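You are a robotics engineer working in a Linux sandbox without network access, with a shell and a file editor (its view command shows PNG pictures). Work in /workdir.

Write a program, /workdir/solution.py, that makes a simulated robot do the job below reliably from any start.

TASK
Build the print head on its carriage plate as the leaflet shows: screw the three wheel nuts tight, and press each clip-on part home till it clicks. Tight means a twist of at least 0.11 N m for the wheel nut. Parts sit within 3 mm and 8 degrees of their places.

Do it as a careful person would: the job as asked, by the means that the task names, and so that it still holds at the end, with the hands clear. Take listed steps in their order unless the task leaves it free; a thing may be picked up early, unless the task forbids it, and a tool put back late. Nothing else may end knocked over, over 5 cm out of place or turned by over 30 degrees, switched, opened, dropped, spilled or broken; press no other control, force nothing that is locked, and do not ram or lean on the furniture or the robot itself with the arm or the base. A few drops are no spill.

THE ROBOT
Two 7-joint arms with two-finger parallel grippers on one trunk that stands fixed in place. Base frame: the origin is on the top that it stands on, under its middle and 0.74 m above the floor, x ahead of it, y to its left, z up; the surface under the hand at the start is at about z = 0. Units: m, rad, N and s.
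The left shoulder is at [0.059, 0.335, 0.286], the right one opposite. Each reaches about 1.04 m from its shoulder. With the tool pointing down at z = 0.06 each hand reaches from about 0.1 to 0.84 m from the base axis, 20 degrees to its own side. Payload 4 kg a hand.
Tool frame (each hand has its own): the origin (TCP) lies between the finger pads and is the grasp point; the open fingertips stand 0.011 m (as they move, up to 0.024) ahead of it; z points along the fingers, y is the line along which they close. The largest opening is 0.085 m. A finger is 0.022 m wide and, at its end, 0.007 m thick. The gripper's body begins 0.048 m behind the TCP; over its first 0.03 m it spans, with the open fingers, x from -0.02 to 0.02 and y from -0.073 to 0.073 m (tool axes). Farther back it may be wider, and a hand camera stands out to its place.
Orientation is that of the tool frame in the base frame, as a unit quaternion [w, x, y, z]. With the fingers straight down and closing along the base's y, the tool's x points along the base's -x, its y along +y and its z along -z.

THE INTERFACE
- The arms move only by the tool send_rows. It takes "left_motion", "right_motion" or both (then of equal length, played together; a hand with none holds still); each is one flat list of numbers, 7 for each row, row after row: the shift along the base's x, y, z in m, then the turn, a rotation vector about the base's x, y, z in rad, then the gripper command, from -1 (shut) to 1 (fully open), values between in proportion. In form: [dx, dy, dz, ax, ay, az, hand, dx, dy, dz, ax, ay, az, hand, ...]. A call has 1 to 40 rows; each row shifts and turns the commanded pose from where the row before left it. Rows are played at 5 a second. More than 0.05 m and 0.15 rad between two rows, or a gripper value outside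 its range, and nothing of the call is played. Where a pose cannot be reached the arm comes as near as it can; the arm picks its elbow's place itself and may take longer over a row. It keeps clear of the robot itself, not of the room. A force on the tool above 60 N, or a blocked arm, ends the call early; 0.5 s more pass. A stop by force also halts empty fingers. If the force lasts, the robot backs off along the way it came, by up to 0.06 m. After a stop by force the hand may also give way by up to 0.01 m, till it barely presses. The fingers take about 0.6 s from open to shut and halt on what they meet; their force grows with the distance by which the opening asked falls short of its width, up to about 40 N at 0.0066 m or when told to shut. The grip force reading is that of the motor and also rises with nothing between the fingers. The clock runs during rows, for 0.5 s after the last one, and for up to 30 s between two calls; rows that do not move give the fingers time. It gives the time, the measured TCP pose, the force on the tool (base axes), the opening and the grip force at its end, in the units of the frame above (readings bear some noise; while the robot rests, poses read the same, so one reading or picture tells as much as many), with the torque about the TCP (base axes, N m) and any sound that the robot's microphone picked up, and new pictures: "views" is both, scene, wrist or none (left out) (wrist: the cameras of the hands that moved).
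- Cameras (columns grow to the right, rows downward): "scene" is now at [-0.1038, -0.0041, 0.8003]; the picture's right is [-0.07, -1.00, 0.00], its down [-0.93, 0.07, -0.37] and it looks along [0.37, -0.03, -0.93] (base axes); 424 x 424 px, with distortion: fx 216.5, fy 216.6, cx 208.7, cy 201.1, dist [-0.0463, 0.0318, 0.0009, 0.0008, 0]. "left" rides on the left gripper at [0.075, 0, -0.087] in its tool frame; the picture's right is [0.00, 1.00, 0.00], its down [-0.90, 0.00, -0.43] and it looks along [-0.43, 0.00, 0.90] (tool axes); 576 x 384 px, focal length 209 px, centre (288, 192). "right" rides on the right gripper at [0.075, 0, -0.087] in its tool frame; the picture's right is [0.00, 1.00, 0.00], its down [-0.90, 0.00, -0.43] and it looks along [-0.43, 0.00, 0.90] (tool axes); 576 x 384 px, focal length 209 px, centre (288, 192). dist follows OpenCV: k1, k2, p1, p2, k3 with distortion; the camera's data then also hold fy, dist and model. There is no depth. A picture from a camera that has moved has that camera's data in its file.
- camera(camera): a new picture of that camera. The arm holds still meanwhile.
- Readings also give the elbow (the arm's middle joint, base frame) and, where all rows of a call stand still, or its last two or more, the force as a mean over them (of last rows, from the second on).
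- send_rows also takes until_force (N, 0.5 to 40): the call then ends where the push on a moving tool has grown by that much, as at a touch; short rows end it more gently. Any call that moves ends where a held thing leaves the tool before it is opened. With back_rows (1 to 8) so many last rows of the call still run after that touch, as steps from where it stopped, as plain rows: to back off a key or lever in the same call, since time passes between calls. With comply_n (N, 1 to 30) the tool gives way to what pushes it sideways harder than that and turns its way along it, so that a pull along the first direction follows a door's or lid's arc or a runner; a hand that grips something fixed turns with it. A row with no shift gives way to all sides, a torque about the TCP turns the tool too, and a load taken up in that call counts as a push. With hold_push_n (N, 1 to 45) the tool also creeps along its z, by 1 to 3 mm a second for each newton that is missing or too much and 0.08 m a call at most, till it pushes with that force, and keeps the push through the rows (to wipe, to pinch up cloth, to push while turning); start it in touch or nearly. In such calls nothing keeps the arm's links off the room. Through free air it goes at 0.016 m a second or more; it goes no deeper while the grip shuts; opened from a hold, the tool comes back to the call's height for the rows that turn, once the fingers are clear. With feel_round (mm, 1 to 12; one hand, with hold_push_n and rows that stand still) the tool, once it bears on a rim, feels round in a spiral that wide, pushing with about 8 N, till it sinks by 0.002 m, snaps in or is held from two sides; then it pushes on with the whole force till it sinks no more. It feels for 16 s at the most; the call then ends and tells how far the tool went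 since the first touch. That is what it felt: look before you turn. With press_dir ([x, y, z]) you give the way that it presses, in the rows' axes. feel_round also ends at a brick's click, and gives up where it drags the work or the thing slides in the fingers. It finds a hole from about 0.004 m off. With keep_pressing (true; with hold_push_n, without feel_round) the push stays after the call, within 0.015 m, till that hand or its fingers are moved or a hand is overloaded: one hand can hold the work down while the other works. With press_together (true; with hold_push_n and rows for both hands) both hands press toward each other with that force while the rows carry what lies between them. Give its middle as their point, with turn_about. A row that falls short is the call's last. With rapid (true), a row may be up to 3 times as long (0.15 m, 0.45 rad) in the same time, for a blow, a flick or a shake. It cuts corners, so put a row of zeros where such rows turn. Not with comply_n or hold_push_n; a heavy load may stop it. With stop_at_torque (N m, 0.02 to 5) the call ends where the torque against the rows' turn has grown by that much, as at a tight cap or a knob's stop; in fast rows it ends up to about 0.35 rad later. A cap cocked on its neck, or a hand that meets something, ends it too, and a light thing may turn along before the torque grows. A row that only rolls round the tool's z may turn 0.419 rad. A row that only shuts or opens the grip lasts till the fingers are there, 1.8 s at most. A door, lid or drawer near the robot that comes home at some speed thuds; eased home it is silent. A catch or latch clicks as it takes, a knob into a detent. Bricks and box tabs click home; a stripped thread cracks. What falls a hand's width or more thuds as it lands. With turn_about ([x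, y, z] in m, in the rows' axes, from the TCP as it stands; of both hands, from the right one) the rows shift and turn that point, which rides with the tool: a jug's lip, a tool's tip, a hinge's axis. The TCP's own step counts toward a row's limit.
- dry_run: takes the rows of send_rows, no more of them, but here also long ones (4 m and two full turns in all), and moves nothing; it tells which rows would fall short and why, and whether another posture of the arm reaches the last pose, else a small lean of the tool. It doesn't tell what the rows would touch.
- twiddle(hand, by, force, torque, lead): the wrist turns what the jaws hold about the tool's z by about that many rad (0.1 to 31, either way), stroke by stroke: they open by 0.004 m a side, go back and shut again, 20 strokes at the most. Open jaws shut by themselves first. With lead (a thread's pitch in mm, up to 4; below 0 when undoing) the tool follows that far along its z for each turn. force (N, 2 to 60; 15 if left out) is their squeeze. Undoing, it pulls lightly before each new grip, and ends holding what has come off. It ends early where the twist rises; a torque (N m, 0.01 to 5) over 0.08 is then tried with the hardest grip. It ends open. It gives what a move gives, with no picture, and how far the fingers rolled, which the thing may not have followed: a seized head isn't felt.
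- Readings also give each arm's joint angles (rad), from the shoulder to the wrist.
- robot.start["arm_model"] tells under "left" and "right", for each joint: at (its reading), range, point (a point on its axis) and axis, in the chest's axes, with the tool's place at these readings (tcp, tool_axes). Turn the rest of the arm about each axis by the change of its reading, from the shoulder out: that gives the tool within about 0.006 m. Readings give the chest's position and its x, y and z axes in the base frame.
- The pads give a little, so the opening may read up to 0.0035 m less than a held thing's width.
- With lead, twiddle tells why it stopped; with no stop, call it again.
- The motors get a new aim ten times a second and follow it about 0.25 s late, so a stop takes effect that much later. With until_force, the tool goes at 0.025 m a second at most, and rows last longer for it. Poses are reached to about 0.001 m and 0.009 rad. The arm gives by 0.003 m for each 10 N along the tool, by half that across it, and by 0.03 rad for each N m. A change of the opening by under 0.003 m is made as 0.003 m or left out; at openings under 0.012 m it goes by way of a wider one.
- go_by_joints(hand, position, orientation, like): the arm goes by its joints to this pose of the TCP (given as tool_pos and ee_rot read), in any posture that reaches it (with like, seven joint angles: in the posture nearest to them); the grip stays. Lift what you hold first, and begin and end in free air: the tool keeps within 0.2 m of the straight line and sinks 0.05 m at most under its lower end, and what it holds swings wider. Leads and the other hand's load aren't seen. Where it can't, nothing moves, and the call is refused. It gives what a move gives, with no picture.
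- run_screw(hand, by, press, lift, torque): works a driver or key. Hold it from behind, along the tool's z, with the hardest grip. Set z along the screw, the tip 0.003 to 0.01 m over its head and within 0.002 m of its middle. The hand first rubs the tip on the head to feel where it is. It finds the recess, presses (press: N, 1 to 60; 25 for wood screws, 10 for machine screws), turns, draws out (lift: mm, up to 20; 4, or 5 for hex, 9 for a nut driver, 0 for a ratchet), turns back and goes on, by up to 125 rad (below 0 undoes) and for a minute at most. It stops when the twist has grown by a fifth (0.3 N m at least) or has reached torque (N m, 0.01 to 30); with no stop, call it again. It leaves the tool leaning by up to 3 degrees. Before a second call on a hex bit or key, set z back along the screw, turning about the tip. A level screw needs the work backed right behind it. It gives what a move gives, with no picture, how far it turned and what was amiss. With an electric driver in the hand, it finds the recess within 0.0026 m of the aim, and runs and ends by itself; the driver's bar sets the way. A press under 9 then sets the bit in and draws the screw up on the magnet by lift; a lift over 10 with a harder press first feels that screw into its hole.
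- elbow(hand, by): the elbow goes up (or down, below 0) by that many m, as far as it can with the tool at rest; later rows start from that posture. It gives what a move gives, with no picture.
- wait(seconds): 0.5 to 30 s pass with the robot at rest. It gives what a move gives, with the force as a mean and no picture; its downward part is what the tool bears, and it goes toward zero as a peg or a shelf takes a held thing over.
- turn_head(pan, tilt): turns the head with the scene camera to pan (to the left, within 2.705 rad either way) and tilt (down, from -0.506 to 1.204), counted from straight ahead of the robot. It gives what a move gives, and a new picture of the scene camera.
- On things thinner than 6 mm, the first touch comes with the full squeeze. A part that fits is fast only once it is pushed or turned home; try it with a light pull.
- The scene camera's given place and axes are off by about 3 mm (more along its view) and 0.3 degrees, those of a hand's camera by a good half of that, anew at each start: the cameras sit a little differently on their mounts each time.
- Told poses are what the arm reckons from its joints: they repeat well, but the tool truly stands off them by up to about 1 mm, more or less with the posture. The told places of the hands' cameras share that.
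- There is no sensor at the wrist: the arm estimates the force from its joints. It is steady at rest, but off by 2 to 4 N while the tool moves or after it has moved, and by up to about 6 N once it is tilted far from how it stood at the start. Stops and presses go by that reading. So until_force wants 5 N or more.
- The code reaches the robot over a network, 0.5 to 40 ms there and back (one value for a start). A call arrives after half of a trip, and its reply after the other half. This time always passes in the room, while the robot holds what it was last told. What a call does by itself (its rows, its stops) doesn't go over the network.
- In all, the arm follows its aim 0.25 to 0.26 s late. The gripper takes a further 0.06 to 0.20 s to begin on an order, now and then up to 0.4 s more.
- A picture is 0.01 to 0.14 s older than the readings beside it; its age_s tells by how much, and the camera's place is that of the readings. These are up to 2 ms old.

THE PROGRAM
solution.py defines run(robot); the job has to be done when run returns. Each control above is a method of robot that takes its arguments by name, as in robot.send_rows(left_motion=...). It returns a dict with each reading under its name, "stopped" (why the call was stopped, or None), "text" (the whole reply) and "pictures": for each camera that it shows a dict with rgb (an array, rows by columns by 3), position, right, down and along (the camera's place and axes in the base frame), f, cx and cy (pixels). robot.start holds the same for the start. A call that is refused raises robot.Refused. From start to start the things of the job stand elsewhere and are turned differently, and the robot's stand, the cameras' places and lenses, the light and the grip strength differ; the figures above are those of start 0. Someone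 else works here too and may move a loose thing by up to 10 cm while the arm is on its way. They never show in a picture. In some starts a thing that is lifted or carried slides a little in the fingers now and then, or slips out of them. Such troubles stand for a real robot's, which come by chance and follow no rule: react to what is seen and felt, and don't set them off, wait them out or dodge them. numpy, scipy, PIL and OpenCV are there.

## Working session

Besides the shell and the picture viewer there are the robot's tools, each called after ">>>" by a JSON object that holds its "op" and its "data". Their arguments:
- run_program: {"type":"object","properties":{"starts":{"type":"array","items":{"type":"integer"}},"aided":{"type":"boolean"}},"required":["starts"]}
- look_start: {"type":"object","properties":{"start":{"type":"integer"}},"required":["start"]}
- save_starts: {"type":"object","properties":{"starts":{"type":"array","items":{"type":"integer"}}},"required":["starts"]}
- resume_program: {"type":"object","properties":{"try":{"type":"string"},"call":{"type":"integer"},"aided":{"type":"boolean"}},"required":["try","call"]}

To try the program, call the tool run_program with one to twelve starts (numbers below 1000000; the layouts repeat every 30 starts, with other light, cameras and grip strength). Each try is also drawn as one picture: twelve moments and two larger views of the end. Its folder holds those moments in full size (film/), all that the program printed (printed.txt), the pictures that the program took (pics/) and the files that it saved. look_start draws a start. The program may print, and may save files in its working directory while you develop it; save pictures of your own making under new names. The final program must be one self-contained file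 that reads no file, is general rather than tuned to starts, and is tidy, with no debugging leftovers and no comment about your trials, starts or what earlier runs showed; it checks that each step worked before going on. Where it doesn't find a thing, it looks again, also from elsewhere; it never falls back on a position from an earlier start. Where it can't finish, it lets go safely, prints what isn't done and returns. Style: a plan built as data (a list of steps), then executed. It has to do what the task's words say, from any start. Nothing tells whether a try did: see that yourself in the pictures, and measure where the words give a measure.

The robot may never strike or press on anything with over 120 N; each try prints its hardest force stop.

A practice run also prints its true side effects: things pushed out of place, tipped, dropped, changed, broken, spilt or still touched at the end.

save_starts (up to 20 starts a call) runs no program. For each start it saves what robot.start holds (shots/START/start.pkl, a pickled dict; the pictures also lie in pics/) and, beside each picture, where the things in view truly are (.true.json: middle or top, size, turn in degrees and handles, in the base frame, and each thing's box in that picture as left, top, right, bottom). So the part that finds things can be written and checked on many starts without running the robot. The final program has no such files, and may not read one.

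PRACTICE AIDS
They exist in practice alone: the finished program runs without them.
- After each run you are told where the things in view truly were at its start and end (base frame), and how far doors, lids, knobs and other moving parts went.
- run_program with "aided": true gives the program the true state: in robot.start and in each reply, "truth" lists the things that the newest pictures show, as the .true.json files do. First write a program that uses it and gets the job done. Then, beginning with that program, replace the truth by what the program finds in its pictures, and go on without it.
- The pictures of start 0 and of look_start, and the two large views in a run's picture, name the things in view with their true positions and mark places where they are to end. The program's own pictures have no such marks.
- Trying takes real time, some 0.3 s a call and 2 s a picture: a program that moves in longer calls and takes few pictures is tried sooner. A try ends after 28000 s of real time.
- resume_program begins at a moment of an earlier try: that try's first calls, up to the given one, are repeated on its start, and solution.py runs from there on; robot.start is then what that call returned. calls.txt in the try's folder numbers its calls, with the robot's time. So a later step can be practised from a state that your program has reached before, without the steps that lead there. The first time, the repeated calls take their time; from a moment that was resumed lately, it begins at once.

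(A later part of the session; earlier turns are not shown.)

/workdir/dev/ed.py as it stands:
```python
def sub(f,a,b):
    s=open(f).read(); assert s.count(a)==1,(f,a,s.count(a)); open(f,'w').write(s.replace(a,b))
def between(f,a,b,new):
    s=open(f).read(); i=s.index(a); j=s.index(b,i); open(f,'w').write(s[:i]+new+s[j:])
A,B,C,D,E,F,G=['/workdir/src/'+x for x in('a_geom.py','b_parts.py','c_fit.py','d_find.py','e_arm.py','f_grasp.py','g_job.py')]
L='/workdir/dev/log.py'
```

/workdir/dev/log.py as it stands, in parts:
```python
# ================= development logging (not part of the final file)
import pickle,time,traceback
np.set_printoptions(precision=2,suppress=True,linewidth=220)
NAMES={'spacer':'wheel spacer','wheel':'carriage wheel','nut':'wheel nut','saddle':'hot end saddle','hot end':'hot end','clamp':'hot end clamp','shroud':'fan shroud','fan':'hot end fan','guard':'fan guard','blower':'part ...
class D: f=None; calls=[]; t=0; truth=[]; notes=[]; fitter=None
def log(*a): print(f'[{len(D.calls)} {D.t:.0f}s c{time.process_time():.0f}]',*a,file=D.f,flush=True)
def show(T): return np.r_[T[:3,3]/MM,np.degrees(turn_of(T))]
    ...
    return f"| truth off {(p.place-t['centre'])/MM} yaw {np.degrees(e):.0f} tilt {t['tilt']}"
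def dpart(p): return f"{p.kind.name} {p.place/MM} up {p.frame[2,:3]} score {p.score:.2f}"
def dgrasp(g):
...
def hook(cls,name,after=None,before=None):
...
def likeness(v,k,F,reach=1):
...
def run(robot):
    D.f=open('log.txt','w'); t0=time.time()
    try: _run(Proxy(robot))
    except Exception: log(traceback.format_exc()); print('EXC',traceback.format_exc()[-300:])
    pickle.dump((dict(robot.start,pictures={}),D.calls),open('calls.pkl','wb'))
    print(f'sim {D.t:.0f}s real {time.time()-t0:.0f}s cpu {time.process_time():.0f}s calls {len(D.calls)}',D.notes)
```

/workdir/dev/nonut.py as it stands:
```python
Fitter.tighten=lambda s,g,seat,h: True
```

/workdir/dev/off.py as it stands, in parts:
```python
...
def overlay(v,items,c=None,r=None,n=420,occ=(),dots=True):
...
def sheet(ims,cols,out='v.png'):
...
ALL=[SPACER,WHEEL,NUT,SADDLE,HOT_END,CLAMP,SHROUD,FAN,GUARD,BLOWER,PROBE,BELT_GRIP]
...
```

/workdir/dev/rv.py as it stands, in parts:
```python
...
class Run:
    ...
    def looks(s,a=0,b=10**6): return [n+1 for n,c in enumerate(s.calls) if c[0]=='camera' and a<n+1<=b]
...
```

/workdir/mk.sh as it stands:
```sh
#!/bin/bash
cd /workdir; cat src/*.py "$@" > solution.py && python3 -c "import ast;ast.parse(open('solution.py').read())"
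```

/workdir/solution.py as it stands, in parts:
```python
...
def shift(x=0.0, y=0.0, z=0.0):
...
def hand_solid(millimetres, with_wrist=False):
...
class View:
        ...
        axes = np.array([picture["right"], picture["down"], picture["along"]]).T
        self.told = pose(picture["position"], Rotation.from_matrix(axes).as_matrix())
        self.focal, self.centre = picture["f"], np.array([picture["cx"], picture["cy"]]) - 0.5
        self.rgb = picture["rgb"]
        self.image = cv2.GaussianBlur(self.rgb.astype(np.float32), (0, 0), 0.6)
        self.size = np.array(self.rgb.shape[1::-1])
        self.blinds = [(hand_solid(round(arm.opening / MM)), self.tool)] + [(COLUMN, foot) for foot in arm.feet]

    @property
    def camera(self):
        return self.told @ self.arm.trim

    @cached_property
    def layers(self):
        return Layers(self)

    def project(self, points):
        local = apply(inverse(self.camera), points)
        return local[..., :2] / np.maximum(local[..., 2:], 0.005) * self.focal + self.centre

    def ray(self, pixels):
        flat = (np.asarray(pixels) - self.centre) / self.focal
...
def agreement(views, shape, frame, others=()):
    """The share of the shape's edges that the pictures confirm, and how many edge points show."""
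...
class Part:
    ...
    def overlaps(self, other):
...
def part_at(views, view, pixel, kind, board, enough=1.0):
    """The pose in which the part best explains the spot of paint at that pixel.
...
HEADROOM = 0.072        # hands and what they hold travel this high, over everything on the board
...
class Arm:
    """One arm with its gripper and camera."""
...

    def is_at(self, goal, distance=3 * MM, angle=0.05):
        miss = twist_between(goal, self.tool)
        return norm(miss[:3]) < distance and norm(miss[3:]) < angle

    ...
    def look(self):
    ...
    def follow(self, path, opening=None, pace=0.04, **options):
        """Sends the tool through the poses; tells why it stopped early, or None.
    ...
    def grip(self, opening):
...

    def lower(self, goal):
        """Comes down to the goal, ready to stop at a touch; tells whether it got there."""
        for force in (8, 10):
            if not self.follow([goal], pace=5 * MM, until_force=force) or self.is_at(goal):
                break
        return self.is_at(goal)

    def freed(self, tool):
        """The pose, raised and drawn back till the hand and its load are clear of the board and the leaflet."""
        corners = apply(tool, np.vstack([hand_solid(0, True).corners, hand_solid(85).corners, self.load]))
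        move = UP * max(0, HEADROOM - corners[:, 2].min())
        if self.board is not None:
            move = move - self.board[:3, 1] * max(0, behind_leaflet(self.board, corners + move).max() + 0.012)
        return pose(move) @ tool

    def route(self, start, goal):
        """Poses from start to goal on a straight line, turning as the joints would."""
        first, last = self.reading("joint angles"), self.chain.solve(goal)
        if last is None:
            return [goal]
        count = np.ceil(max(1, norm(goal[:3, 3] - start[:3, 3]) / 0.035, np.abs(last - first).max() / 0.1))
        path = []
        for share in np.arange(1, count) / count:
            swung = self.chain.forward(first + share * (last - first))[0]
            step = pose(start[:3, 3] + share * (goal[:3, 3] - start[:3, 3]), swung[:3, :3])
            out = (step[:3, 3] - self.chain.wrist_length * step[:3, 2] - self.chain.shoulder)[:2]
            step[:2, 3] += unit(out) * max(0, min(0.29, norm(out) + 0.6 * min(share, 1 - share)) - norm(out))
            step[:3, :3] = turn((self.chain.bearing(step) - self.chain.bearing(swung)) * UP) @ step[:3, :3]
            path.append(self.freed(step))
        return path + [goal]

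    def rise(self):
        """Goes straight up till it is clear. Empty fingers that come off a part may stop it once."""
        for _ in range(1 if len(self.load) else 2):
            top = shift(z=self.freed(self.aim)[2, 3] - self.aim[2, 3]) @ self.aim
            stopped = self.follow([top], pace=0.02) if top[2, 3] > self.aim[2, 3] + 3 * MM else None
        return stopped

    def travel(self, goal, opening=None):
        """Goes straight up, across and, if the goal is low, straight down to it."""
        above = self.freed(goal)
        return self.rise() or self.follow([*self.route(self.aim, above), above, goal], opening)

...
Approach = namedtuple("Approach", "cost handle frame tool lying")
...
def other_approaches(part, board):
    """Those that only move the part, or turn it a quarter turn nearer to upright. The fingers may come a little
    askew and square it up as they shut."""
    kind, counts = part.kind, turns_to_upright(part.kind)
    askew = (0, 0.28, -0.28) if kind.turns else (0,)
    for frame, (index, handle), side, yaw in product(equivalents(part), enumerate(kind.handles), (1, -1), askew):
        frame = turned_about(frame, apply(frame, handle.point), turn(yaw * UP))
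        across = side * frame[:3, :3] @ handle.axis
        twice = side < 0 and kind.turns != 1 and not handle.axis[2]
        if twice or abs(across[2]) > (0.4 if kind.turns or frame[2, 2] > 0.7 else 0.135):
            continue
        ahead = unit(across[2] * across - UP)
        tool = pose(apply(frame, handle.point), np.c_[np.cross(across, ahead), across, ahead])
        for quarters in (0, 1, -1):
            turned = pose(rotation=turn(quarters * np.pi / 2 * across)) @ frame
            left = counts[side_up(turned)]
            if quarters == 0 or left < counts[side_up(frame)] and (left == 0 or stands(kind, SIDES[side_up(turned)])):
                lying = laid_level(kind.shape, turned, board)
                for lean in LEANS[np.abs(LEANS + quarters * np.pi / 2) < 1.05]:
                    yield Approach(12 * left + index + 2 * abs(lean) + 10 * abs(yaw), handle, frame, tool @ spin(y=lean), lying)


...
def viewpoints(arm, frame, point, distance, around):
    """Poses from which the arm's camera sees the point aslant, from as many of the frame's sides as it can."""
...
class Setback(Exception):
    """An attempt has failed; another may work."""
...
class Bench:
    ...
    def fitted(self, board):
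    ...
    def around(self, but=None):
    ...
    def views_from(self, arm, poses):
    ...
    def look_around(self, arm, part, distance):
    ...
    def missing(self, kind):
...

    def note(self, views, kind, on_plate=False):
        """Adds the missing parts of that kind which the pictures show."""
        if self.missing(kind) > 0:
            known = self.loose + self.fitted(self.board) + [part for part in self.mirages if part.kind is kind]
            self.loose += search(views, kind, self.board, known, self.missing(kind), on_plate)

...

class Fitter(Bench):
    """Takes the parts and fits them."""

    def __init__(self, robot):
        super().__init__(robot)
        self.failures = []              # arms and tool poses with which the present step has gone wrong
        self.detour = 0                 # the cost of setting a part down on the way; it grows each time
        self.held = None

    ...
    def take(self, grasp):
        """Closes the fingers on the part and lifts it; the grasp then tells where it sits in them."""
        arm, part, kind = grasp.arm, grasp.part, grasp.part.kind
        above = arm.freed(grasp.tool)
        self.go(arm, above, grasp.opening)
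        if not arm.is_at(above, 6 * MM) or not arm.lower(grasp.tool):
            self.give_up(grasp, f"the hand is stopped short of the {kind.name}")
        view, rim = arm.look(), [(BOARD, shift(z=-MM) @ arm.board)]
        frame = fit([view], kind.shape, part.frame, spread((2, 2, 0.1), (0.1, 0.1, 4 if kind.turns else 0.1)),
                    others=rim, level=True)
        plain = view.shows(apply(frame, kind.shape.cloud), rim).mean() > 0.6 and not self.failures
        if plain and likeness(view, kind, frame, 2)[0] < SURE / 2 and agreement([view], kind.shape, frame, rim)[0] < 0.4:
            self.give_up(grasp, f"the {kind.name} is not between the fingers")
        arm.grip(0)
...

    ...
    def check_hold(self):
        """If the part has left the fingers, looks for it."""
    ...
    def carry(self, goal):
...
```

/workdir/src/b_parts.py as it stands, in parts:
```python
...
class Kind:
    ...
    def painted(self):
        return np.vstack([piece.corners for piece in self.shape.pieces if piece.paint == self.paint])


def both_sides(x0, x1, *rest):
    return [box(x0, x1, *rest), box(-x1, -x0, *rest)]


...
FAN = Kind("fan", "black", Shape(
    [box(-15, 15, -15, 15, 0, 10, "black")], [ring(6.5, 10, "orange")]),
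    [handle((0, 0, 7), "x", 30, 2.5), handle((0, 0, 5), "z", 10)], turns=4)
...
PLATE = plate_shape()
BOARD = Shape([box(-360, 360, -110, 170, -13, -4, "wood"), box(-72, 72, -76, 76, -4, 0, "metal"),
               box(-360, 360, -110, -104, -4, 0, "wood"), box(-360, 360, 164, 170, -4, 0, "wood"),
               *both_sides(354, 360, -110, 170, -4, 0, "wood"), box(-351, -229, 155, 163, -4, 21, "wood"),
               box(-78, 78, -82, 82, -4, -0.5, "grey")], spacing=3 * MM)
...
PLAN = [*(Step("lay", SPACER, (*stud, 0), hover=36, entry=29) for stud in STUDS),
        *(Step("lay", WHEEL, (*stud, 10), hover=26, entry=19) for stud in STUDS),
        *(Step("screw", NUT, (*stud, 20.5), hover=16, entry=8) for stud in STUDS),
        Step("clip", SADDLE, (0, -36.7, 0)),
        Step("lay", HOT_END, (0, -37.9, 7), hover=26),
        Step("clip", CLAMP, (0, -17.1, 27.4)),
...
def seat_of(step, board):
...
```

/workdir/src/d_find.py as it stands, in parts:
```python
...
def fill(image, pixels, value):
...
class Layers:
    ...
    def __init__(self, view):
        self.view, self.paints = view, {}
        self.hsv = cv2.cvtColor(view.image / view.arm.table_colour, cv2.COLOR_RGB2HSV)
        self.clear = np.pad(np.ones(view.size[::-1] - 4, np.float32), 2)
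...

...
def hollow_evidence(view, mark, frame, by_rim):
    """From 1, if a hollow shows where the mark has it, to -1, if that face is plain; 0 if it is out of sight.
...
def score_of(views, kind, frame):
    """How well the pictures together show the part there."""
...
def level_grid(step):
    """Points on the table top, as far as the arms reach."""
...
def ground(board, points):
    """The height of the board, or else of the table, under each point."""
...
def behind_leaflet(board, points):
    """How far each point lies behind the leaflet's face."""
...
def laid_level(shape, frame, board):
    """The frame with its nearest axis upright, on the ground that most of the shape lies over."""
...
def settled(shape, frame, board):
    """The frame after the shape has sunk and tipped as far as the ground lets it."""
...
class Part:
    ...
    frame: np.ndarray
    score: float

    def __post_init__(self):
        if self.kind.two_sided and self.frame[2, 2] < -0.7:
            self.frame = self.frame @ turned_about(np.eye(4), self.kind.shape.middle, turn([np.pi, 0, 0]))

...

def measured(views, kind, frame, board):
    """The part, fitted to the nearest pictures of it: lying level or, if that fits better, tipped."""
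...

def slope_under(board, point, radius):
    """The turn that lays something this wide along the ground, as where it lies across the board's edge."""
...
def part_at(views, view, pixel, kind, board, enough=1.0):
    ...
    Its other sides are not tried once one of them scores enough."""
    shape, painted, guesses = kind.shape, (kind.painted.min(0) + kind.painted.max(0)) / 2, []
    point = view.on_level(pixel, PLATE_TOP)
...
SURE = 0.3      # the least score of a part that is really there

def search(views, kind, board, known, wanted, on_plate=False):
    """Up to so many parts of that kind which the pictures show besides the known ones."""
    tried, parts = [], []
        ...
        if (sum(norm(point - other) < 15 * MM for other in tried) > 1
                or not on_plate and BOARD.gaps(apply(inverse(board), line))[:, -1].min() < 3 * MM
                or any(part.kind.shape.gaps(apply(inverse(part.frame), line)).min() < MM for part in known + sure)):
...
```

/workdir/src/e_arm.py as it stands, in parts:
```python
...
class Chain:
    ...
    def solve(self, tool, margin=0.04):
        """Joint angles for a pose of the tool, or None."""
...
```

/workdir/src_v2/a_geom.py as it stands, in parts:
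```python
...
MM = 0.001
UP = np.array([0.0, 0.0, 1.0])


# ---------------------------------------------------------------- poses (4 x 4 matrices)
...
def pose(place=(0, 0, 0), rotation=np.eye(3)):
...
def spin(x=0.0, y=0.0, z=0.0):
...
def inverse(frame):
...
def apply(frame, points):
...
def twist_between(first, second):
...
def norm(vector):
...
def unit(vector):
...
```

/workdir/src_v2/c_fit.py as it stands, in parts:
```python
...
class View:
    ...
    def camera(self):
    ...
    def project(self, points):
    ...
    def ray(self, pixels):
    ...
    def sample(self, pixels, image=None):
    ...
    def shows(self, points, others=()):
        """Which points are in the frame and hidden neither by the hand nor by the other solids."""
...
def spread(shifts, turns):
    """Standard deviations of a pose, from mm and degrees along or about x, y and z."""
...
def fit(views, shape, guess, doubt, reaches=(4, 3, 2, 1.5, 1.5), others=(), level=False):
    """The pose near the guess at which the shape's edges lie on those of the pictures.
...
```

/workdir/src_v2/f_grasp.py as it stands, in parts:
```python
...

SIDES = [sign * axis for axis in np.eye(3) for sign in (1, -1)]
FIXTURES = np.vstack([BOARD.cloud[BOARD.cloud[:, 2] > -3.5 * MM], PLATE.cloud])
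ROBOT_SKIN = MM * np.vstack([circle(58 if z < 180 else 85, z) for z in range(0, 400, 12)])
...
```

```bash
cd /workdir && cp -r src src_v3
python3 - <<'EOF'
exec(open('dev/ed.py').read())
sub(D,"        self.view, self.paints = view, {}\n","        self.paints = {}\n")
between(D,"def measured(views","def slope_under",'''def nearest(views, kind, frame, solids=()):
    """The views that show most of the part, the nearest first."""
    shape, place = kind.shape, apply(frame, kind.shape.middle)
    return sorted((view for view in views if view.shows(apply(frame, shape.cloud[::9]), solids).mean() > 0.6),
                  key=lambda view: norm(view.camera[:3, 3] - place))[:6]


def bonus(views, kind, frame):
    """A factor on the score, for hollows that show where they should and for lying the right way up."""
    hollows = sum(hollow_evidence(view, mark, frame, kind.puzzling)
                  for view in views for mark in kind.shape.marks if mark.paint == "hollow")
    return 1 + 0.25 * np.clip(hollows, -1, 1) - 0.1 * (frame[2, 2] < 0.7)


def measured(views, kind, frame, board):
    """The part, fitted to the nearest pictures of it: lying level or, if that fits better, tipped."""
    shape, every = kind.shape, nearest(views, kind, frame)
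    views = every[:3]
    if not views:
        return Part(kind, frame, 0.0)
    level = laid_level(shape, frame, board)
    level = fit(views, shape, level, spread((4, 4, 0.1), (0.1, 0.1, 8)), (3, 2, 1.5), level=True)
    options, tipped = [(level, 0.0)], settled(shape, level, board)
    if norm(twist_between(level, tipped) * [1, 1, 1, 0.03, 0.03, 0.03]) > 1.5 * MM:
        options += [(fit(views, shape, start, spread((4, 4, 2), 8), (5, 4, 3, 2, 1.5), level=True), 0.025)
                    for start in (frame, tipped)]
    score, frame = max(((score_of(views, kind, option) - oddness, option) for option, oddness in options), key=lambda entry: entry[0])
    return Part(kind, frame, score * bonus(every, kind, frame))


def promise(view, kind, board, grid, paint):
    """How much each point of a level grid looks like the part, by its paint and by edges in several
    directions, and how well the view shows that point."""
    pixels, layers, ahead = view.project(grid), view.layers, behind_leaflet(board, grid) < 0
    width = np.sort(np.ptp(kind.painted, axis=0))[1] / 3 / norm(grid[0, 1] - grid[0, 0])
    clear, paint, edges, across, aslant = (cv2.GaussianBlur(view.sample(pixels, layer) * ahead, (0, 0), width)
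                                           for layer in (layers.clear, paint, np.hypot(*layers.edges), *layers.edges))
    return (np.sqrt(paint) * (edges - np.hypot(across, aslant)),
            clear * np.minimum(1, 0.28 / norm(grid - view.camera[:3, 3])) ** 2)


def seeds(views, kind, board):
    """Spots where the part may lie on the ground, as (view, pixel, point); first those that most pictures agree on."""
    found, total, weights = [], 0, 1e-3
    grid = level_grid(2.5 * MM) + (kind.painted[:, 2].mean() - 4 * MM) * UP
    for view in views:
        strength, weight = promise(view, kind, board, grid, view.layers.paint(kind.paint))
        highest = cv2.dilate(strength, np.ones((7, 7)))
        peaks = np.argwhere((strength >= highest) & (strength > 0.05) & (weight > 0.1))
        found += [(strength[at] * weight[at], at, view, view.project(grid[at])) for at in map(tuple, peaks)]
        total, weights = total + weight * highest, weights + weight
    found.sort(key=lambda seed: -np.sqrt(seed[0]) * total[seed[1]] / weights[seed[1]])
    return [(view, pixel, grid[at]) for _, at, view, pixel in found]


''')
sub(D,"    score: float\n\n    def __post","    score: float\n    propped: bool = False       # whether it rests on other things than the board or the table\n\n    def __post")
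sub(D,"def search(views, kind, board, known, wanted, on_plate=False):\n    \"\"\"Up to so many parts of that kind which the pictures show besides the known ones.\"\"\"","def search(views, kind, board, known, wanted):\n    \"\"\"Up to so many parts of that kind which lie beside the plate, other than the known ones.\"\"\"")
sub(D,"or not on_plate and BOARD","or BOARD")
sub(D,"    shape, painted, guesses = kind.shape, (kind.painted.min(0) + kind.painted.max(0)) / 2, []","    shape, painted, guesses = kind.shape, kind.spot, []")
sub(B,'''if piece.paint == self.paint])
''','''if piece.paint == self.paint])

    @cached_property
    def spot(self):
        return (self.painted.min(0) + self.painted.max(0)) / 2
''')
open(D,'a').write('''

# ---------------------------------------------------------------- finding a part that has fallen onto other things

def unexplained(view, paint, solids):
    """Where the view has that paint, apart from the known solids that have it."""
    free = np.ones(view.size[::-1], np.uint8)
    for solid, frame in solids:
        for piece in solid.pieces:
            corners = apply(frame, piece.corners)
            if piece.paint == paint and apply(inverse(view.camera), corners)[:, 2].min() > 0.02:
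                fill(free, view.project(corners), 0)
    return view.layers.paint(paint) * cv2.erode(free, np.ones((3, 3)))


def spots(views, kind, board, solids):
    """Points at any height where the pictures agree on something like the part, the likeliest first."""
    paints, found = [unexplained(view, kind.paint, solids) for view in views], []
    for height in np.arange(-8, 52, 6) * MM:
        grid = level_grid(3 * MM) + height * UP
        strengths, weights = np.moveaxis([promise(view, kind, board, grid, paint) for view, paint in zip(views, paints)], 1, 0)
        agreed = (weights * np.sqrt(strengths.clip(0))).sum(0) / (weights.sum(0) + 0.5)
        peaks = (agreed >= cv2.dilate(agreed, np.ones((5, 5)))) & (agreed > 0.15)
        found += zip(agreed[peaks], grid[peaks])
    points = []
    for _, point in sorted(found, key=lambda entry: -entry[0]):
        if all(norm((point - other) * (1, 1, 0.4)) > 15 * MM for other in points):
            points.append(point)
    return points


@lru_cache(maxsize=None)
def tumbles(kind):
    """Turns, 18 degrees apart, that lean the part in every way."""
    turns = []
    for tilt in np.radians(range(0, 91 if kind.two_sided else 181, 18)):
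        count = max(1, round(20 * np.sin(tilt) / (kind.turns or 20)))
        yaws = 20 if np.sin(tilt) > 0.1 else 20 // (kind.turns or 20)
        turns += [spin(z=np.pi * yaw / 10) @ spin(y=tilt) @ spin(z=2 * np.pi * roll / count / (kind.turns or 1))
                  for yaw in range(yaws) for roll in range(count)]
    return turns


def meeting(views, pixels, weights, guess):
    """The point near the guess where the rays through the views' pixels meet."""
    ways = [unit(view.ray(pixel)) for view, pixel in zip(views, pixels)]
    across = [weight * (np.eye(3) - np.outer(way, way)) for way, weight in zip(ways, weights)]
    pull = sum(matrix @ (view.camera[:3, 3] - guess) for matrix, view in zip(across, views))
    return guess + np.linalg.solve(sum(across) + 0.002 * np.eye(3), pull)


def propped(views, kind, frame, board, solids):
    """The part, fitted to the pictures with no thought of what it rests on."""
    shape, views = kind.shape, nearest(views, kind, frame, solids)[:4]
    if len(views) < 2:
        return Part(kind, frame, 0.0)
    frame = fit(views, shape, frame, spread(5, 12), (6, 5, 4, 3, 2, 1.5, 1.5), solids)
    points = apply(frame, shape.cloud[::3])
    gaps = np.min([points[:, 2] - ground(board, points)]
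                  + [solid.gaps(apply(inverse(there), points)).min(1) for solid, there in solids], axis=0)
    doubt = np.clip(-gaps / MM - 1.5, 0, 1).mean()
    return Part(kind, frame, score_of(views, kind, frame) * bonus(views, kind, frame) * (0.9 - 2 * doubt), True)


def propped_at(views, kind, point, board, solids):
    """The pose, leaning any way, in which the part best explains the paint around that point."""
    def paint_at(view):
        return view.sample(view.project(point + 0.3 * kind.shape.radius * np.array([SIDES])), view.layers.paint(kind.paint)).mean()

    near = sorted((view for view in views if view.shows(point[None])[0]), key=lambda view: norm(view.camera[:3, 3] - point))
    near = sorted(near[:5], key=lambda view: -paint_at(view))[:4]
    tries = [(pose(point) @ tumble @ pose(-kind.spot), [], []) for tumble in tumbles(kind)]
    for view, keep in zip(near, (300, 100, 50, 30)):
        reach = int(np.ceil((4 * MM + 0.3 * kind.shape.radius) * view.focal / norm(point - view.camera[:3, 3])))
        for frame, scores, pixels in tries:
            score, _, offset = likeness(view, kind, frame, reach)
            scores.append(score)
            pixels.append(view.project(point) + offset)
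        tries = sorted(tries, key=lambda entry: -sum(entry[1]))[:keep]
    parts = [propped(views, kind, pose(meeting(near, pixels, scores, point) - point) @ frame, board, solids)
             for frame, scores, pixels in tries[:16] if len(near) > 1 and np.mean(scores) > 0.1]
    return max(parts, key=lambda part: part.score, default=None)


def search_propped(views, kind, board, solids):
    """The best part of that kind which the pictures show besides the known solids, or None."""
    parts = []
    for point in spots(views, kind, board, solids)[:6]:
        part = propped_at(views, kind, point, board, solids)
        if part and part.score > SURE:
            parts.append(part)
            if part.score > SURE + 0.12:
                break
    return max(parts, key=lambda part: part.score, default=None)
''')
sub(F,"SIDES = [sign * axis for axis in np.eye(3) for sign in (1, -1)]\n","")
sub(A,"UP = np.array([0.0, 0.0, 1.0])\n","UP = np.array([0.0, 0.0, 1.0])\nSIDES = [sign * axis for axis in np.eye(3) for sign in (1, -1)]\n")
EOF
cat > dev/t1.py <<'EOF'
exec(open('/workdir/dev/rv.py').read())
R=Run('015_start25'); V=[R.view(n) for n in R.looks(460,473)]; b=R.arms['right'].board
solids=[(PLATE,b)]+[(s.kind.shape,seat_of(s,b)) for s in PLAN[:13]]
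t=time.time(); P=spots(V,FAN,b,solids); print(np.array(P[:6])/MM,time.time()-t)
t=time.time(); p=search_propped(V,FAN,b,solids); print(show(p.frame),p.place,p.score,time.time()-t)
for k in ALL: print(k.name,len(tumbles(k)),end='; ')
EOF
export OPENBLAS_NUM_THREADS=1; python3 dev/t1.py
```

```text
[[288.   6.  53.]
 [297.   9.  23.]
 [261.   6.  17.]
 [273.  21.  11.]
 [516. -15.  47.]
 [465.   6.   5.]] 0.5745785236358643
[293.85   9.34  50.23  -3.61   6.07  46.26] [0.29 0.01 0.06] 0.3920331426695706 15.436939001083374
spacer 101; wheel 101; nut 182; saddle 2560; hot end 2560; clamp 1300; shroud 1300; fan 670; guard 670; blower 2560; probe 2560; belt grip 1300; 
```

```bash
cd /workdir && export OPENBLAS_NUM_THREADS=1 && cat >> dev/t1.py <<'EOF'
print()
print([t for t in V[0].truth if 'end fan' in t['name']])
sheet([overlay(v,[(FAN.shape,p.frame)],r=0.035,n=300) for v in V],5)
for v in V: print(likeness(v,FAN,p.frame))
EOF
python3 dev/t1.py
```

```text
[[288.   6.  53.]
 [297.   9.  23.]
 [261.   6.  17.]
 [273.  21.  11.]
 [516. -15.  47.]
 [465.   6.   5.]] 0.7092010974884033
[293.85   9.34  50.23  -3.61   6.07  46.26] [0.29 0.01 0.06] 0.3920331426695706 19.832300662994385
spacer 101; wheel 101; nut 182; saddle 2560; hot end 2560; clamp 1300; shroud 1300; fan 670; guard 670; blower 2560; probe 2560; belt grip 1300; 
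[{'name': 'hot end fan', 'centre': [0.295, 0.009, 0.056], 'size': [0.03, 0.03, 0.01], 'yaw': 136.0, 'tilt': 3, 'foot_top_z': [0.05, 0.062]}]
(0.4517174959182739, 2234.0, array([0, 0]))
(0.484507292509079, 1038.0, array([0, 0]))
(0.4426063597202301, 1160.0, array([0, 0]))
(0.48002558946609497, 1087.0, array([0, 0]))
(0.3871132433414459, 977.0, array([0, 0]))
```

View /workdir/v.png

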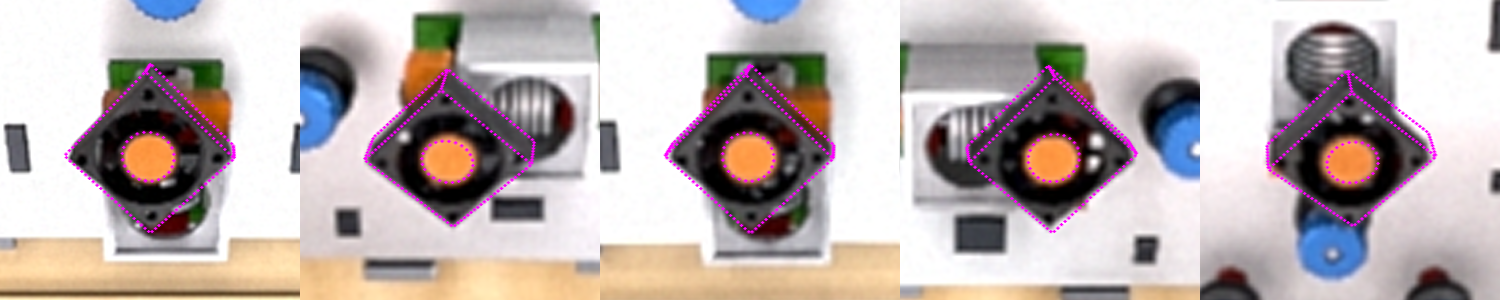

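```bash
cd /workdir && python3 - <<'EOF'
exec(open('dev/ed.py').read())
# propped plausibility
between(D,"    points = apply(frame, shape.cloud[::3])\n    gaps = np.min(","def propped_at",'''    points = apply(frame, shape.cloud[::3])
    gaps = np.min([solid.gaps(apply(inverse(there), points)).min(1) for solid, there in solids], axis=0)
    backed = min(gaps.min(), BOARD.gaps(apply(inverse(board), points))[:, -1].min()) < 3 * MM
    buried = np.clip(-np.minimum(gaps, points[:, 2] - ground(board, points)) / MM - 1.5, 0, 1).mean()
    return Part(kind, frame, score_of(views, kind, frame) * bonus(views, kind, frame) * (0.7 + 0.2 * backed - 2 * buried), True)


''')
sub(D,'''    """The part, fitted to the pictures with no thought of what it rests on."""''','''    """The part, fitted freely to the pictures. It scores less if nothing is near to bear it, or if it cuts into something."""''')
between(G,"    def note(self, views","class Fitter",'''    def obstacles(self, board, but=None):
        return [(PLATE, board)] + self.solids(board) + [(part.kind.shape, part.frame) for part in self.loose if part is not but]

    def note(self, views, kind, anywhere=False):
        """Adds the missing parts of that kind which the pictures show: on the ground, or anywhere."""
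        mirages = [part for part in self.mirages if part.kind is kind]
        if self.missing(kind) > 0:
            self.loose += search(views, kind, self.board, self.loose + self.fitted(self.board) + mirages, self.missing(kind))
        if self.missing(kind) > 0 and anywhere:
            part = search_propped(views, kind, self.board, self.obstacles(self.board))
            self.loose += [part] if part and not any(part.overlaps(other) for other in mirages) else []

    def look_for(self, kind, arm=None, last=None):
        """Looks for missing parts: where the arm last had one, and then all over the table."""
        rounds = [lambda: [arm.look()], lambda: self.look_around(arm, last, 0.13)] if arm else []
        views = []
        for more in rounds + [partial(self.survey, 0), self.plate_views, partial(self.survey, 0.7), partial(self.survey, -0.7)]:
            views += more()
            self.note(views, kind, len(views) > 1)
            if self.missing(kind) <= 0:
                return
        self.mirages.clear()
        self.note(views, kind, True)

    def plate_views(self):
        arm = max(self.arms, key=lambda arm: arm.sign * self.board[1, 3])
        return self.views_from(arm, viewpoints(arm, self.board, self.board[:3, 3], 0.13, self.around()))

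    def is_plain(self, part):
        """Whether one picture is enough to tell how the part lies."""
        heights = ground(self.board, apply(part.frame, part.kind.shape.cloud))
        return part.frame[2, 2] > 0.999 and np.ptp(heights) < MM and not part.kind.puzzling and not part.propped

    def examine(self, part, arm, thorough):
        """The part as new pictures show it: the one from where the hand is and, in doubt, some from its sides."""
        kind, spot = part.kind, apply(part.frame, part.kind.spot)

        def best_of(parts):
            return max(filter(None, parts), key=lambda seen: seen.score, default=Part(kind, part.frame, 0.0))

        def lying_in(views, enough):
            found = [measured(views, kind, part.frame, arm.board)]
            found += [part_at(views, view, view.project(spot), kind, arm.board, enough) for view in views if view.shows(spot[None])[0]]
            others = [other for other in self.loose + self.fitted(arm.board) if other is not part]
            return best_of(seen for seen in found if seen and not any(seen.overlaps(other) for other in others))

        views = [] if thorough else [arm.look()]
        seen = lying_in(views, SURE + 0.12)
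        if thorough or seen.score > SURE / 2 and not (seen.score > SURE and self.is_plain(seen)):
            views += self.look_around(arm, part, 0.075)
            seen, solids = lying_in(views, 1.0), self.obstacles(arm.board, part)
            if part.propped or seen.score < SURE + 0.1:
                seen = best_of([seen, propped(views, kind, part.frame, arm.board, solids), propped_at(views, kind, spot, arm.board, solids)])
        self.loose.remove(part)
        if seen.score < 0.8 * SURE:
            self.mirages.append(part)
            self.look_for(kind, arm, part)
            raise Setback(f"the {kind.name} is not where it was")
        for index, other in enumerate(self.loose):
            if norm(other.place - seen.place) < 0.08 and not other.propped:
                fresh = measured(views, other.kind, other.frame, arm.board)
                self.loose[index] = fresh if fresh.score > max(SURE, 0.8 * other.score) else other
        self.loose.append(seen)
        return seen


''')
sub(G,'''        view, rim = arm.look(), [(BOARD, shift(z=-MM) @ arm.board)]
        frame = fit([view], kind.shape, part.frame, spread((2, 2, 0.1), (0.1, 0.1, 4 if kind.turns else 0.1)),
                    others=rim, level=True)
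        plain = view.shows(apply(frame, kind.shape.cloud), rim).mean() > 0.6 and not self.failures
        if plain and likeness(view, kind, frame, 2)[0] < SURE / 2 and agreement([view], kind.shape, frame, rim)[0] < 0.4:''',
'''        view, others = arm.look(), [(BOARD, shift(z=-MM) @ arm.board)] + self.solids(arm.board)
        frame = fit([view], kind.shape, part.frame, spread((2, 2, 0.1), (0.1, 0.1, 4 if kind.turns else 0.1)),
                    others=others, level=True)
        plain = view.shows(apply(frame, kind.shape.cloud), others).mean() > 0.6 and not self.failures
        if plain and likeness(view, kind, frame, 2)[0] < SURE / 2 and agreement([view], kind.shape, frame, others)[0] < 0.4:''')
sub(F,"abs(across[2]) > (0.4 if kind.turns or frame[2, 2] > 0.7 else 0.135):","abs(across[2]) > (0.6 if kind.turns or frame[2, 2] > 0.7 else 0.135):")
sub(F,"                    yield Approach(12 * left + index + 2 * abs(lean) + 10 * abs(yaw), handle, frame, tool @ spin(y=lean), lying)",
"                    cost = 12 * left + index + 2 * abs(lean) + 10 * abs(yaw) + 8 * across[2] ** 2\n                    yield Approach(cost, handle, frame, tool @ spin(y=lean), lying)")
between(E,"    def lower(self, goal)","    def route",'''    def lower(self, goal):
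        """Comes down to the goal, the last of the way upright, ready to stop at a touch; tells whether it got there."""
        for force in (8, 10):
            over = [shift(z=0.02) @ goal] * bool(self.aim[2, 3] > goal[2, 3] + 0.025)
            if not self.follow([*over, goal], pace=5 * MM, until_force=force) or self.is_at(goal):
                break
        return self.is_at(goal)

    def raised(self, tool):
        """The pose, moved up and away from the robot's columns till the hand and its load are clear."""
        move = UP * max(0, HEADROOM - apply(tool, self.corners)[:, 2].min())
        for foot in self.feet:
            out = (tool[:3, 3] - foot[:3, 3]) * (1 - UP)
            move = move + unit(out) * max(0, 0.115 - norm(out))
        return pose(move) @ tool

    def freed(self, tool):
        """The raised pose, drawn back from the leaflet as well."""
        tool = self.raised(tool)
        if self.board is None:
            return tool
        return pose(-self.board[:3, 1] * max(0, behind_leaflet(self.board, apply(tool, self.corners)).max() + 0.012)) @ tool

''')
between(E,"    def rise(self)","    def travel",'''    def rise(self):
        """Goes up till it is clear, at first straight. Empty fingers that come off a part may stop it once."""
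        for _ in range(1 if len(self.load) else 2):
            top = self.raised(self.aim)
            height = top[2, 3] - self.aim[2, 3]
            stopped = self.follow([shift(z=min(height, 0.019)) @ self.aim, top], pace=0.02) if height > 3 * MM else None
        return stopped

''')
sub(E,'''    def is_at(self''','''    @property
    def corners(self):
        """Those of the hand and its load, in the tool's frame."""
        return np.vstack([hand_solid(0, True).corners, hand_solid(85).corners, self.load])

    def is_at(self''')
sub(L,"score {p.score:.2f}\"","score {p.score:.2f}\"+' PROPPED'*p.propped")
sub(L,"cpu {time.process_time():.0f}s calls","cpu {time.process_time():.0f}s rss {resource.getrusage(0).ru_maxrss//1024} calls")
sub(L,"import pickle,time,traceback","import pickle,time,traceback,resource")
EOF
cat > dev/drop.py <<'EOF'
# ---- practice harness: drop each part once somewhere over the plate
_line_up=Fitter.line_up; D.dropped=set(); D.rng=None; D.P=1.0
def _drop(s,g,st):
    if D.rng is None: D.rng=np.random.default_rng(int(abs(g.arm.robot.start['left_tool_pos'][0])*1e6))
    if len(s.done) not in D.dropped:
        D.dropped.add(len(s.done))
        if D.rng.random()<D.P:
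            a=g.arm; off=D.rng.normal(0,0.018,2)
            s.carry(a.freed(shift(*off)@seat_of(st,a.board)@spin(z=D.rng.normal(0,0.4))@inverse(g.hold)))
            log('DROP',st.kind.name,(a.tool@g.hold)[:3,3]/MM); a.grip(g.opening); a.grip(0); s.check_hold()
    return _line_up(s,g,st)
Fitter.line_up=_drop
hook(Bench,'look_for',after=lambda r,s,k,*a:log('  truth',[(t['centre'],t['yaw'],t['tilt']) for t in D.truth if t['name']==NAMES[k.name]]))
_carry_out=Fitter.carry_out
def _co(s,st):
    try: _carry_out(s,st)
    except Stuck as e:
        note(f'STUCK {len(s.done)} {e}'); s.done.append(st); D.stuck=getattr(D,'stuck',0)+1
        if D.stuck>1: raise
Fitter.carry_out=_co
_init=Setback.__init__
def _quiet(x):
    log('!!',x)
    if 'slipped' not in x: D.notes.append(x[:40])
note=_quiet
EOF
export OPENBLAS_NUM_THREADS=1; python3 dev/t1.py | head -8; ./mk.sh dev/log.py dev/nonut.py dev/drop.py; python3 -m pyflakes solution.py 2>&1 | head; cat dev/p1.py | head -30
```

```text
[[288.   6.  53.]
 [297.   9.  23.]
 [261.   6.  17.]
 [273.  21.  11.]
 [516. -15.  47.]
 [465.   6.   5.]] 0.7471282482147217
[293.85   9.34  50.23  -3.61   6.07  46.26] [0.29 0.01 0.06] 0.39203314266957057 18.540784120559692
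spacer 101; wheel 101; nut 182; saddle 2560; hot end 2560; clamp 1300; shroud 1300; fan 670; guard 670; blower 2560; probe 2560; belt grip 1300; 
python3.13: No module named pyflakes
exec(open('dev/off.py').read())
def detect(s):
    f=f'dev/parts_{s}.pkl'
    if not os.path.exists(f):
        V,T=load(s); B=calibrate(V,find_board(V)); known=[]
        for k in SEARCH_ORDER: known+=search(V,k,B,known,sum(st.kind is k for st in PLAN))
        pickle.dump((B,[(p.kind.name,p.frame,p.score) for p in known]),open(f,'wb'))
    B,ps=pickle.load(open(f,'rb')); return B,[Part(KEY[n.replace(' ','')],F,sc) for n,F,sc in ps]
class R: pass
def bench(s):
    r=R(); r.start=pickle.load(open(f'shots/{s%30}/start.pkl','rb')); b=Fitter(r); b.board,b.loose=detect(s)
    for a in b.arms: a.board=b.board; a.aim=a.park
    return b
def desc(g):
    lean=np.degrees(np.arccos(-g.tool[2,2]))*np.sign(-g.tool[2,0]); h=apply(g.hold,g.handle.point)
    return f"{g.arm.side[0]}{'' if g.direct else 'T'}{g.cost:.1f}"+(f"/l{lean:.0f}" if abs(lean)>3 else '')+(f"/s{h[0]/MM:.0f}" if abs(h[0])>1e-3 else '')
if __name__=='__main__':
  for s in map(int,sys.argv[1:]):
    b=bench(s); t0=time.time(); print('==',s,end=' ')
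    for step in PLAN:
        print(step.kind.name[:2],end=':')
        for it in range(4):
            plans=[(best_grasp(p,seat_of(step,b.board),b.around(p),[],5+3*it),p) for p in b.loose if p.kind is step.kind]
            g,p=min(plans,key=lambda x:x[0].cost if x[0] else 99); b.loose.remove(p)
            if not g: print('NONE',p.place,end=''); break
            print(desc(g) if g.cost>3 or it else '',end='')
            if g.direct: break
            g.arm.aim=g.arm.freed(g.tool); L=landing(g,b.around())
            if L is None: print(' NOLAND',end=''); break
            F=laid_level(p.kind.shape,L@g.hold,b.board); b.loose.append(Part(p.kind,F,1)); print(f"({p.place[0]:.2f},{p.place[1]:.2f})>",end='')
```

>>> {"op": "run_program", "data": {"starts": [31,32,34,35], "aided": true}}

```text
start 31: the program ran to its end; ended at 2326 s after 837 calls; force stops 0; side effects: none; picture: runs/016_start31/film.png
truly, at the start (base frame, m): carriage wheel middle [0.268, 0.185, 0.014], turned -90.0 degrees; wheel spacer middle [0.208, 0.24, 0.014], turned -90.0 degrees; carriage wheel middle [0.268, 0.24, 0.014], turned -90.0 degrees; carriage wheel middle [0.356, 0.377, 0.014], turned 35.0 degrees; hot end middle [0.216, -0.145, 0.02], turned -90.0 degrees; wheel nut middle [0.253, 0.306, 0.016], turned 166.0 degrees; wheel nut middle [0.316, 0.327, 0.016], turned -65.0 degrees; wheel nut middle [0.323, 0.162, 0.016], turned -87.0 degrees; hot end saddle middle [0.219, -0.08, 0.025], turned -90.0 degrees; hot end clamp middle [0.066, -0.224, 0.006], turned 140.0 degrees; fan shroud middle [0.298, -0.095, 0.028], turned -39.0 degrees; hot end fan middle [0.318, -0.155, 0.014], turned -100.0 degrees; fan guard middle [0.276, -0.247, 0.014], turned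 -103.0 degrees; bed probe middle [0.235, 0.383, 0.017], turned -15.0 degrees; part blower middle [0.348, -0.254, 0.016], turned 150.0 degrees; belt grip middle [0.411, 0.2, 0.017], turned -133.0 degrees
truly, at the end (base frame, m): wheel spacer middle [0.288, -0.029, 0.014], turned 116.0 degrees; hot end middle [0.346, 0.257, 0.02], turned -39.0 degrees; wheel nut middle [0.326, 0.09, 0.045], turned -100.0 degrees; wheel nut middle [0.286, 0.055, 0.045], turned -158.0 degrees; hot end saddle middle [0.23, 0.055, 0.029], turned -90.0 degrees; hot end clamp middle [0.066, -0.224, 0.006], turned 140.0 degrees; fan shroud middle [0.298, -0.095, 0.028], turned -39.0 degrees; hot end fan middle [0.318, -0.155, 0.014], turned -100.0 degrees; fan guard middle [0.276, -0.247, 0.014], turned -103.0 degrees; bed probe middle [0.235, 0.383, 0.017], turned -15.0 degrees; part blower middle [0.348, -0.254, 0.016], turned 150.0 degrees; belt grip middle [0.411, 0.2, 0.017], turned -133.0 degrees; belt grip middle [0.384, 0.089, 0.017], turned 49.0 degrees; yellow filament refill middle [0.603, -0.475, 0.075], turned -95.0 degrees; purple filament refill middle [0.603, -0.475, 0.025], turned -87.0 degrees; spiral vase middle [0.633, 0.52, 0.035], turned 90.0 degrees
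Stopped: the hot end has slipped out of the fingers.
Not done: clip the clamp, clip the shroud, clip the fan, clip the guard, clip the blower, clip the probe, clip the belt grip, clip the belt grip.
sim 2326s real 3338s cpu 876s rss 433 calls 837 []

start 32: the program ran to its end; ended at 3500 s after 1698 calls; force stops 0; side effects: none; picture: runs/016_start32/film.png
truly, at the start (base frame, m): wheel spacer middle [0.258, 0.135, 0.014], turned -90.0 degrees; carriage wheel middle [0.305, 0.188, 0.014], turned -162.0 degrees; wheel spacer middle [0.236, 0.19, 0.014], turned 135.0 degrees; carriage wheel middle [0.145, 0.207, 0.005], turned 88.0 degrees; wheel spacer middle [0.254, 0.293, 0.014], turned 95.0 degrees; carriage wheel middle [0.358, 0.139, 0.014], turned -81.0 degrees; hot end middle [0.196, -0.151, 0.011], turned -177.0 degrees; wheel nut middle [0.433, 0.32, 0.016], turned 143.0 degrees; wheel nut middle [0.363, 0.319, 0.016], turned -1.0 degrees; wheel nut middle [0.369, 0.185, 0.016], turned -112.0 degrees; hot end saddle middle [0.253, -0.129, 0.025], turned 180.0 degrees; hot end clamp middle [0.162, -0.305, 0.006], turned 4.0 degrees; fan shroud middle [0.368, -0.135, 0.028], turned -90.0 degrees; hot end fan middle [0.457, -0.304, 0.014], turned 105.0 degrees; fan guard middle [0.326, -0.315, 0.014], turned 5.0 degrees; bed probe middle [0.302, 0.317, 0.017], turned -73.0 degrees
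truly, at the end (base frame, m): wheel spacer middle [0.337, 0.004, 0.018], turned 36.0 degrees; carriage wheel middle [0.376, -0.03, 0.028], turned 117.0 degrees; wheel spacer middle [0.377, -0.03, 0.018], turned 86.0 degrees; carriage wheel middle [0.336, 0.005, 0.028], turned -40.0 degrees; wheel nut middle [0.337, 0.005, 0.045], turned 105.0 degrees; wheel nut middle [0.377, -0.03, 0.045], turned 5.0 degrees; hot end saddle middle [0.281, 0.005, 0.029], turned -90.0 degrees; fan shroud middle [0.276, 0.005, 0.032], turned 90.0 degrees; hot end fan middle [0.276, 0.005, 0.052], turned 0.0 degrees; fan guard middle [0.399, 0.205, 0.014], turned 35.0 degrees; part blower middle [0.27, -0.041, 0.02], turned -90.0 degrees; belt grip middle [0.335, -0.051, 0.021], turned 90.0 degrees; belt grip middle [0.335, 0.061, 0.021], turned 90.0 degrees; yellow filament refill middle [0.653, -0.525, 0.075], turned -95.0 degrees; purple filament refill middle [0.653, -0.525, 0.025], turned -87.0 degrees; spiral vase middle [0.683, 0.47, 0.035], turned 90.0 degrees
The print head is built.
sim 3500s real 5165s cpu 754s rss 697 calls 1698 ['the fingers have not closed squarely on ', 'the fingers have not closed squarely on ', 'the hot end is not where it was', 'no mount guard', 'no mount guard', 'no mount guard', 'no mount guard', 'no mount guard', 'no mount guard', 'no mount guard', 'no mount guard', 'no mount guard']

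start 34: the program ran to its end; ended at 3091 s after 1328 calls; force stops 0; side effects: none; picture: runs/016_start34/film.png
truly, at the start (base frame, m): wheel spacer middle [0.315, -0.088, 0.014], turned 57.0 degrees; carriage wheel middle [0.155, 0.194, 0.005], turned -76.0 degrees; carriage wheel middle [0.318, 0.19, 0.014], turned -90.0 degrees; wheel spacer middle [0.269, 0.297, 0.014], turned -17.0 degrees; carriage wheel middle [0.372, 0.281, 0.014], turned -55.0 degrees; hot end middle [0.163, -0.112, 0.011], turned -87.0 degrees; wheel nut middle [0.342, 0.15, 0.016], turned 103.0 degrees; wheel nut middle [0.368, 0.224, 0.016], turned 6.0 degrees; wheel nut middle [0.376, 0.333, 0.016], turned 28.0 degrees; hot end saddle middle [0.258, -0.126, 0.025], turned 110.0 degrees; hot end clamp middle [0.258, -0.265, 0.015], turned -80.0 degrees; fan shroud middle [0.35, -0.351, 0.023], turned 77.0 degrees; hot end fan middle [0.441, -0.221, 0.014], turned -141.0 degrees; fan guard middle [0.328, -0.275, 0.014], turned -82.0 degrees; bed probe middle [0.449, 0.241, 0.017], turned 170.0 degrees; part blower middle [0.375, -0.144, 0.016], turned -49.0 degrees
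truly, at the end (base frame, m): carriage wheel middle [0.337, 0.005, 0.028], turned 158.0 degrees; carriage wheel middle [0.377, 0.039, 0.028], turned 16.0 degrees; carriage wheel middle [0.376, -0.031, 0.028], turned -10.0 degrees; hot end middle [0.28, 0.004, 0.031], turned -89.0 degrees; wheel nut middle [0.337, 0.005, 0.045], turned 93.0 degrees; wheel nut middle [0.377, 0.04, 0.045], turned -8.0 degrees; wheel nut middle [0.377, -0.03, 0.045], turned -162.0 degrees; hot end saddle middle [0.281, 0.005, 0.029], turned -90.0 degrees; hot end clamp middle [0.302, 0.005, 0.046], turned -90.0 degrees; fan shroud middle [0.276, 0.005, 0.032], turned 90.0 degrees; hot end fan middle [0.276, 0.005, 0.052], turned -180.0 degrees; fan guard middle [0.276, 0.005, 0.056], turned 0.0 degrees; bed probe middle [0.27, 0.055, 0.021], turned -89.0 degrees; part blower middle [0.27, -0.041, 0.02], turned -89.0 degrees; belt grip middle [0.335, 0.061, 0.021], turned 90.0 degrees; belt grip middle [0.321, -0.011, 0.022], turned 134.0 degrees
The print head is built.
sim 3092s real 10350s cpu 6295s rss 436 calls 1328 ['no mount fan', 'no mount guard', 'no mount guard', 'no mount guard', "the fingers can't get at the belt grip", "the fingers can't get at the belt grip", "the fingers can't get at the belt grip", "the fingers can't get at the belt grip", "the fingers can't get at the belt grip", "the fingers can't get at the belt grip", "the fingers can't get at the belt grip", "the fingers can't get at the belt grip", "STUCK 18 the fingers can't get at the be"]

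start 35: the program ran to its end; ended at 3364 s after 1448 calls; force stops 0; side effects: none; picture: runs/016_start35/film.png
truly, at the start (base frame, m): wheel spacer middle [0.245, 0.129, 0.014], turned 169.0 degrees; carriage wheel middle [0.122, 0.051, 0.005], turned -117.0 degrees; wheel spacer middle [0.298, 0.13, 0.014], turned 92.0 degrees; carriage wheel middle [0.324, 0.066, 0.014], turned 120.0 degrees; wheel spacer middle [0.262, 0.252, 0.014], turned -77.0 degrees; carriage wheel middle [0.455, 0.179, 0.014], turned 150.0 degrees; hot end middle [0.266, -0.295, 0.02], turned -90.0 degrees; wheel nut middle [0.376, 0.044, 0.016], turned 38.0 degrees; wheel nut middle [0.402, 0.147, 0.016], turned 172.0 degrees; wheel nut middle [0.413, 0.212, 0.016], turned 108.0 degrees; hot end saddle middle [0.235, -0.221, 0.025], turned 177.0 degrees; fan shroud middle [0.368, -0.219, 0.028], turned 176.0 degrees; hot end fan middle [0.368, -0.305, 0.014], turned -100.0 degrees; fan guard middle [0.311, -0.416, 0.014], turned 150.0 degrees; bed probe middle [0.319, 0.187, 0.017], turned -20.0 degrees; part blower middle [0.436, -0.345, 0.016], turned -12.0 degrees
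truly, at the end (base frame, m): carriage wheel middle [0.377, -0.13, 0.028], turned -152.0 degrees; wheel spacer middle [0.337, -0.095, 0.018], turned 19.0 degrees; carriage wheel middle [0.336, -0.095, 0.028], turned 101.0 degrees; wheel spacer middle [0.377, -0.13, 0.018], turned -70.0 degrees; carriage wheel middle [0.376, -0.06, 0.028], turned 148.0 degrees; hot end middle [0.28, -0.094, 0.031], turned -91.0 degrees; wheel nut middle [0.377, -0.13, 0.045], turned -158.0 degrees; wheel nut middle [0.44, -0.255, 0.019], turned 90.0 degrees; wheel nut middle [0.377, -0.06, 0.045], turned 89.0 degrees; hot end saddle middle [0.281, -0.095, 0.029], turned -90.0 degrees; hot end clamp middle [0.302, -0.095, 0.046], turned 90.0 degrees; fan shroud middle [0.276, -0.095, 0.032], turned -90.0 degrees; hot end fan middle [0.276, -0.095, 0.052], turned -180.0 degrees; fan guard middle [0.276, -0.095, 0.056], turned 180.0 degrees; bed probe middle [0.27, -0.045, 0.021], turned -90.0 degrees; part blower middle [0.27, -0.141, 0.02], turned -90.0 degrees
The print head is built.
sim 3364s real 4558s cpu 692s rss 432 calls 1448 ['the spacer is not between the fingers', 'the spacer is not where it was', 'no mount clamp', 'the fingers have not closed squarely on ', 'the fingers have not closed squarely on ']
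```

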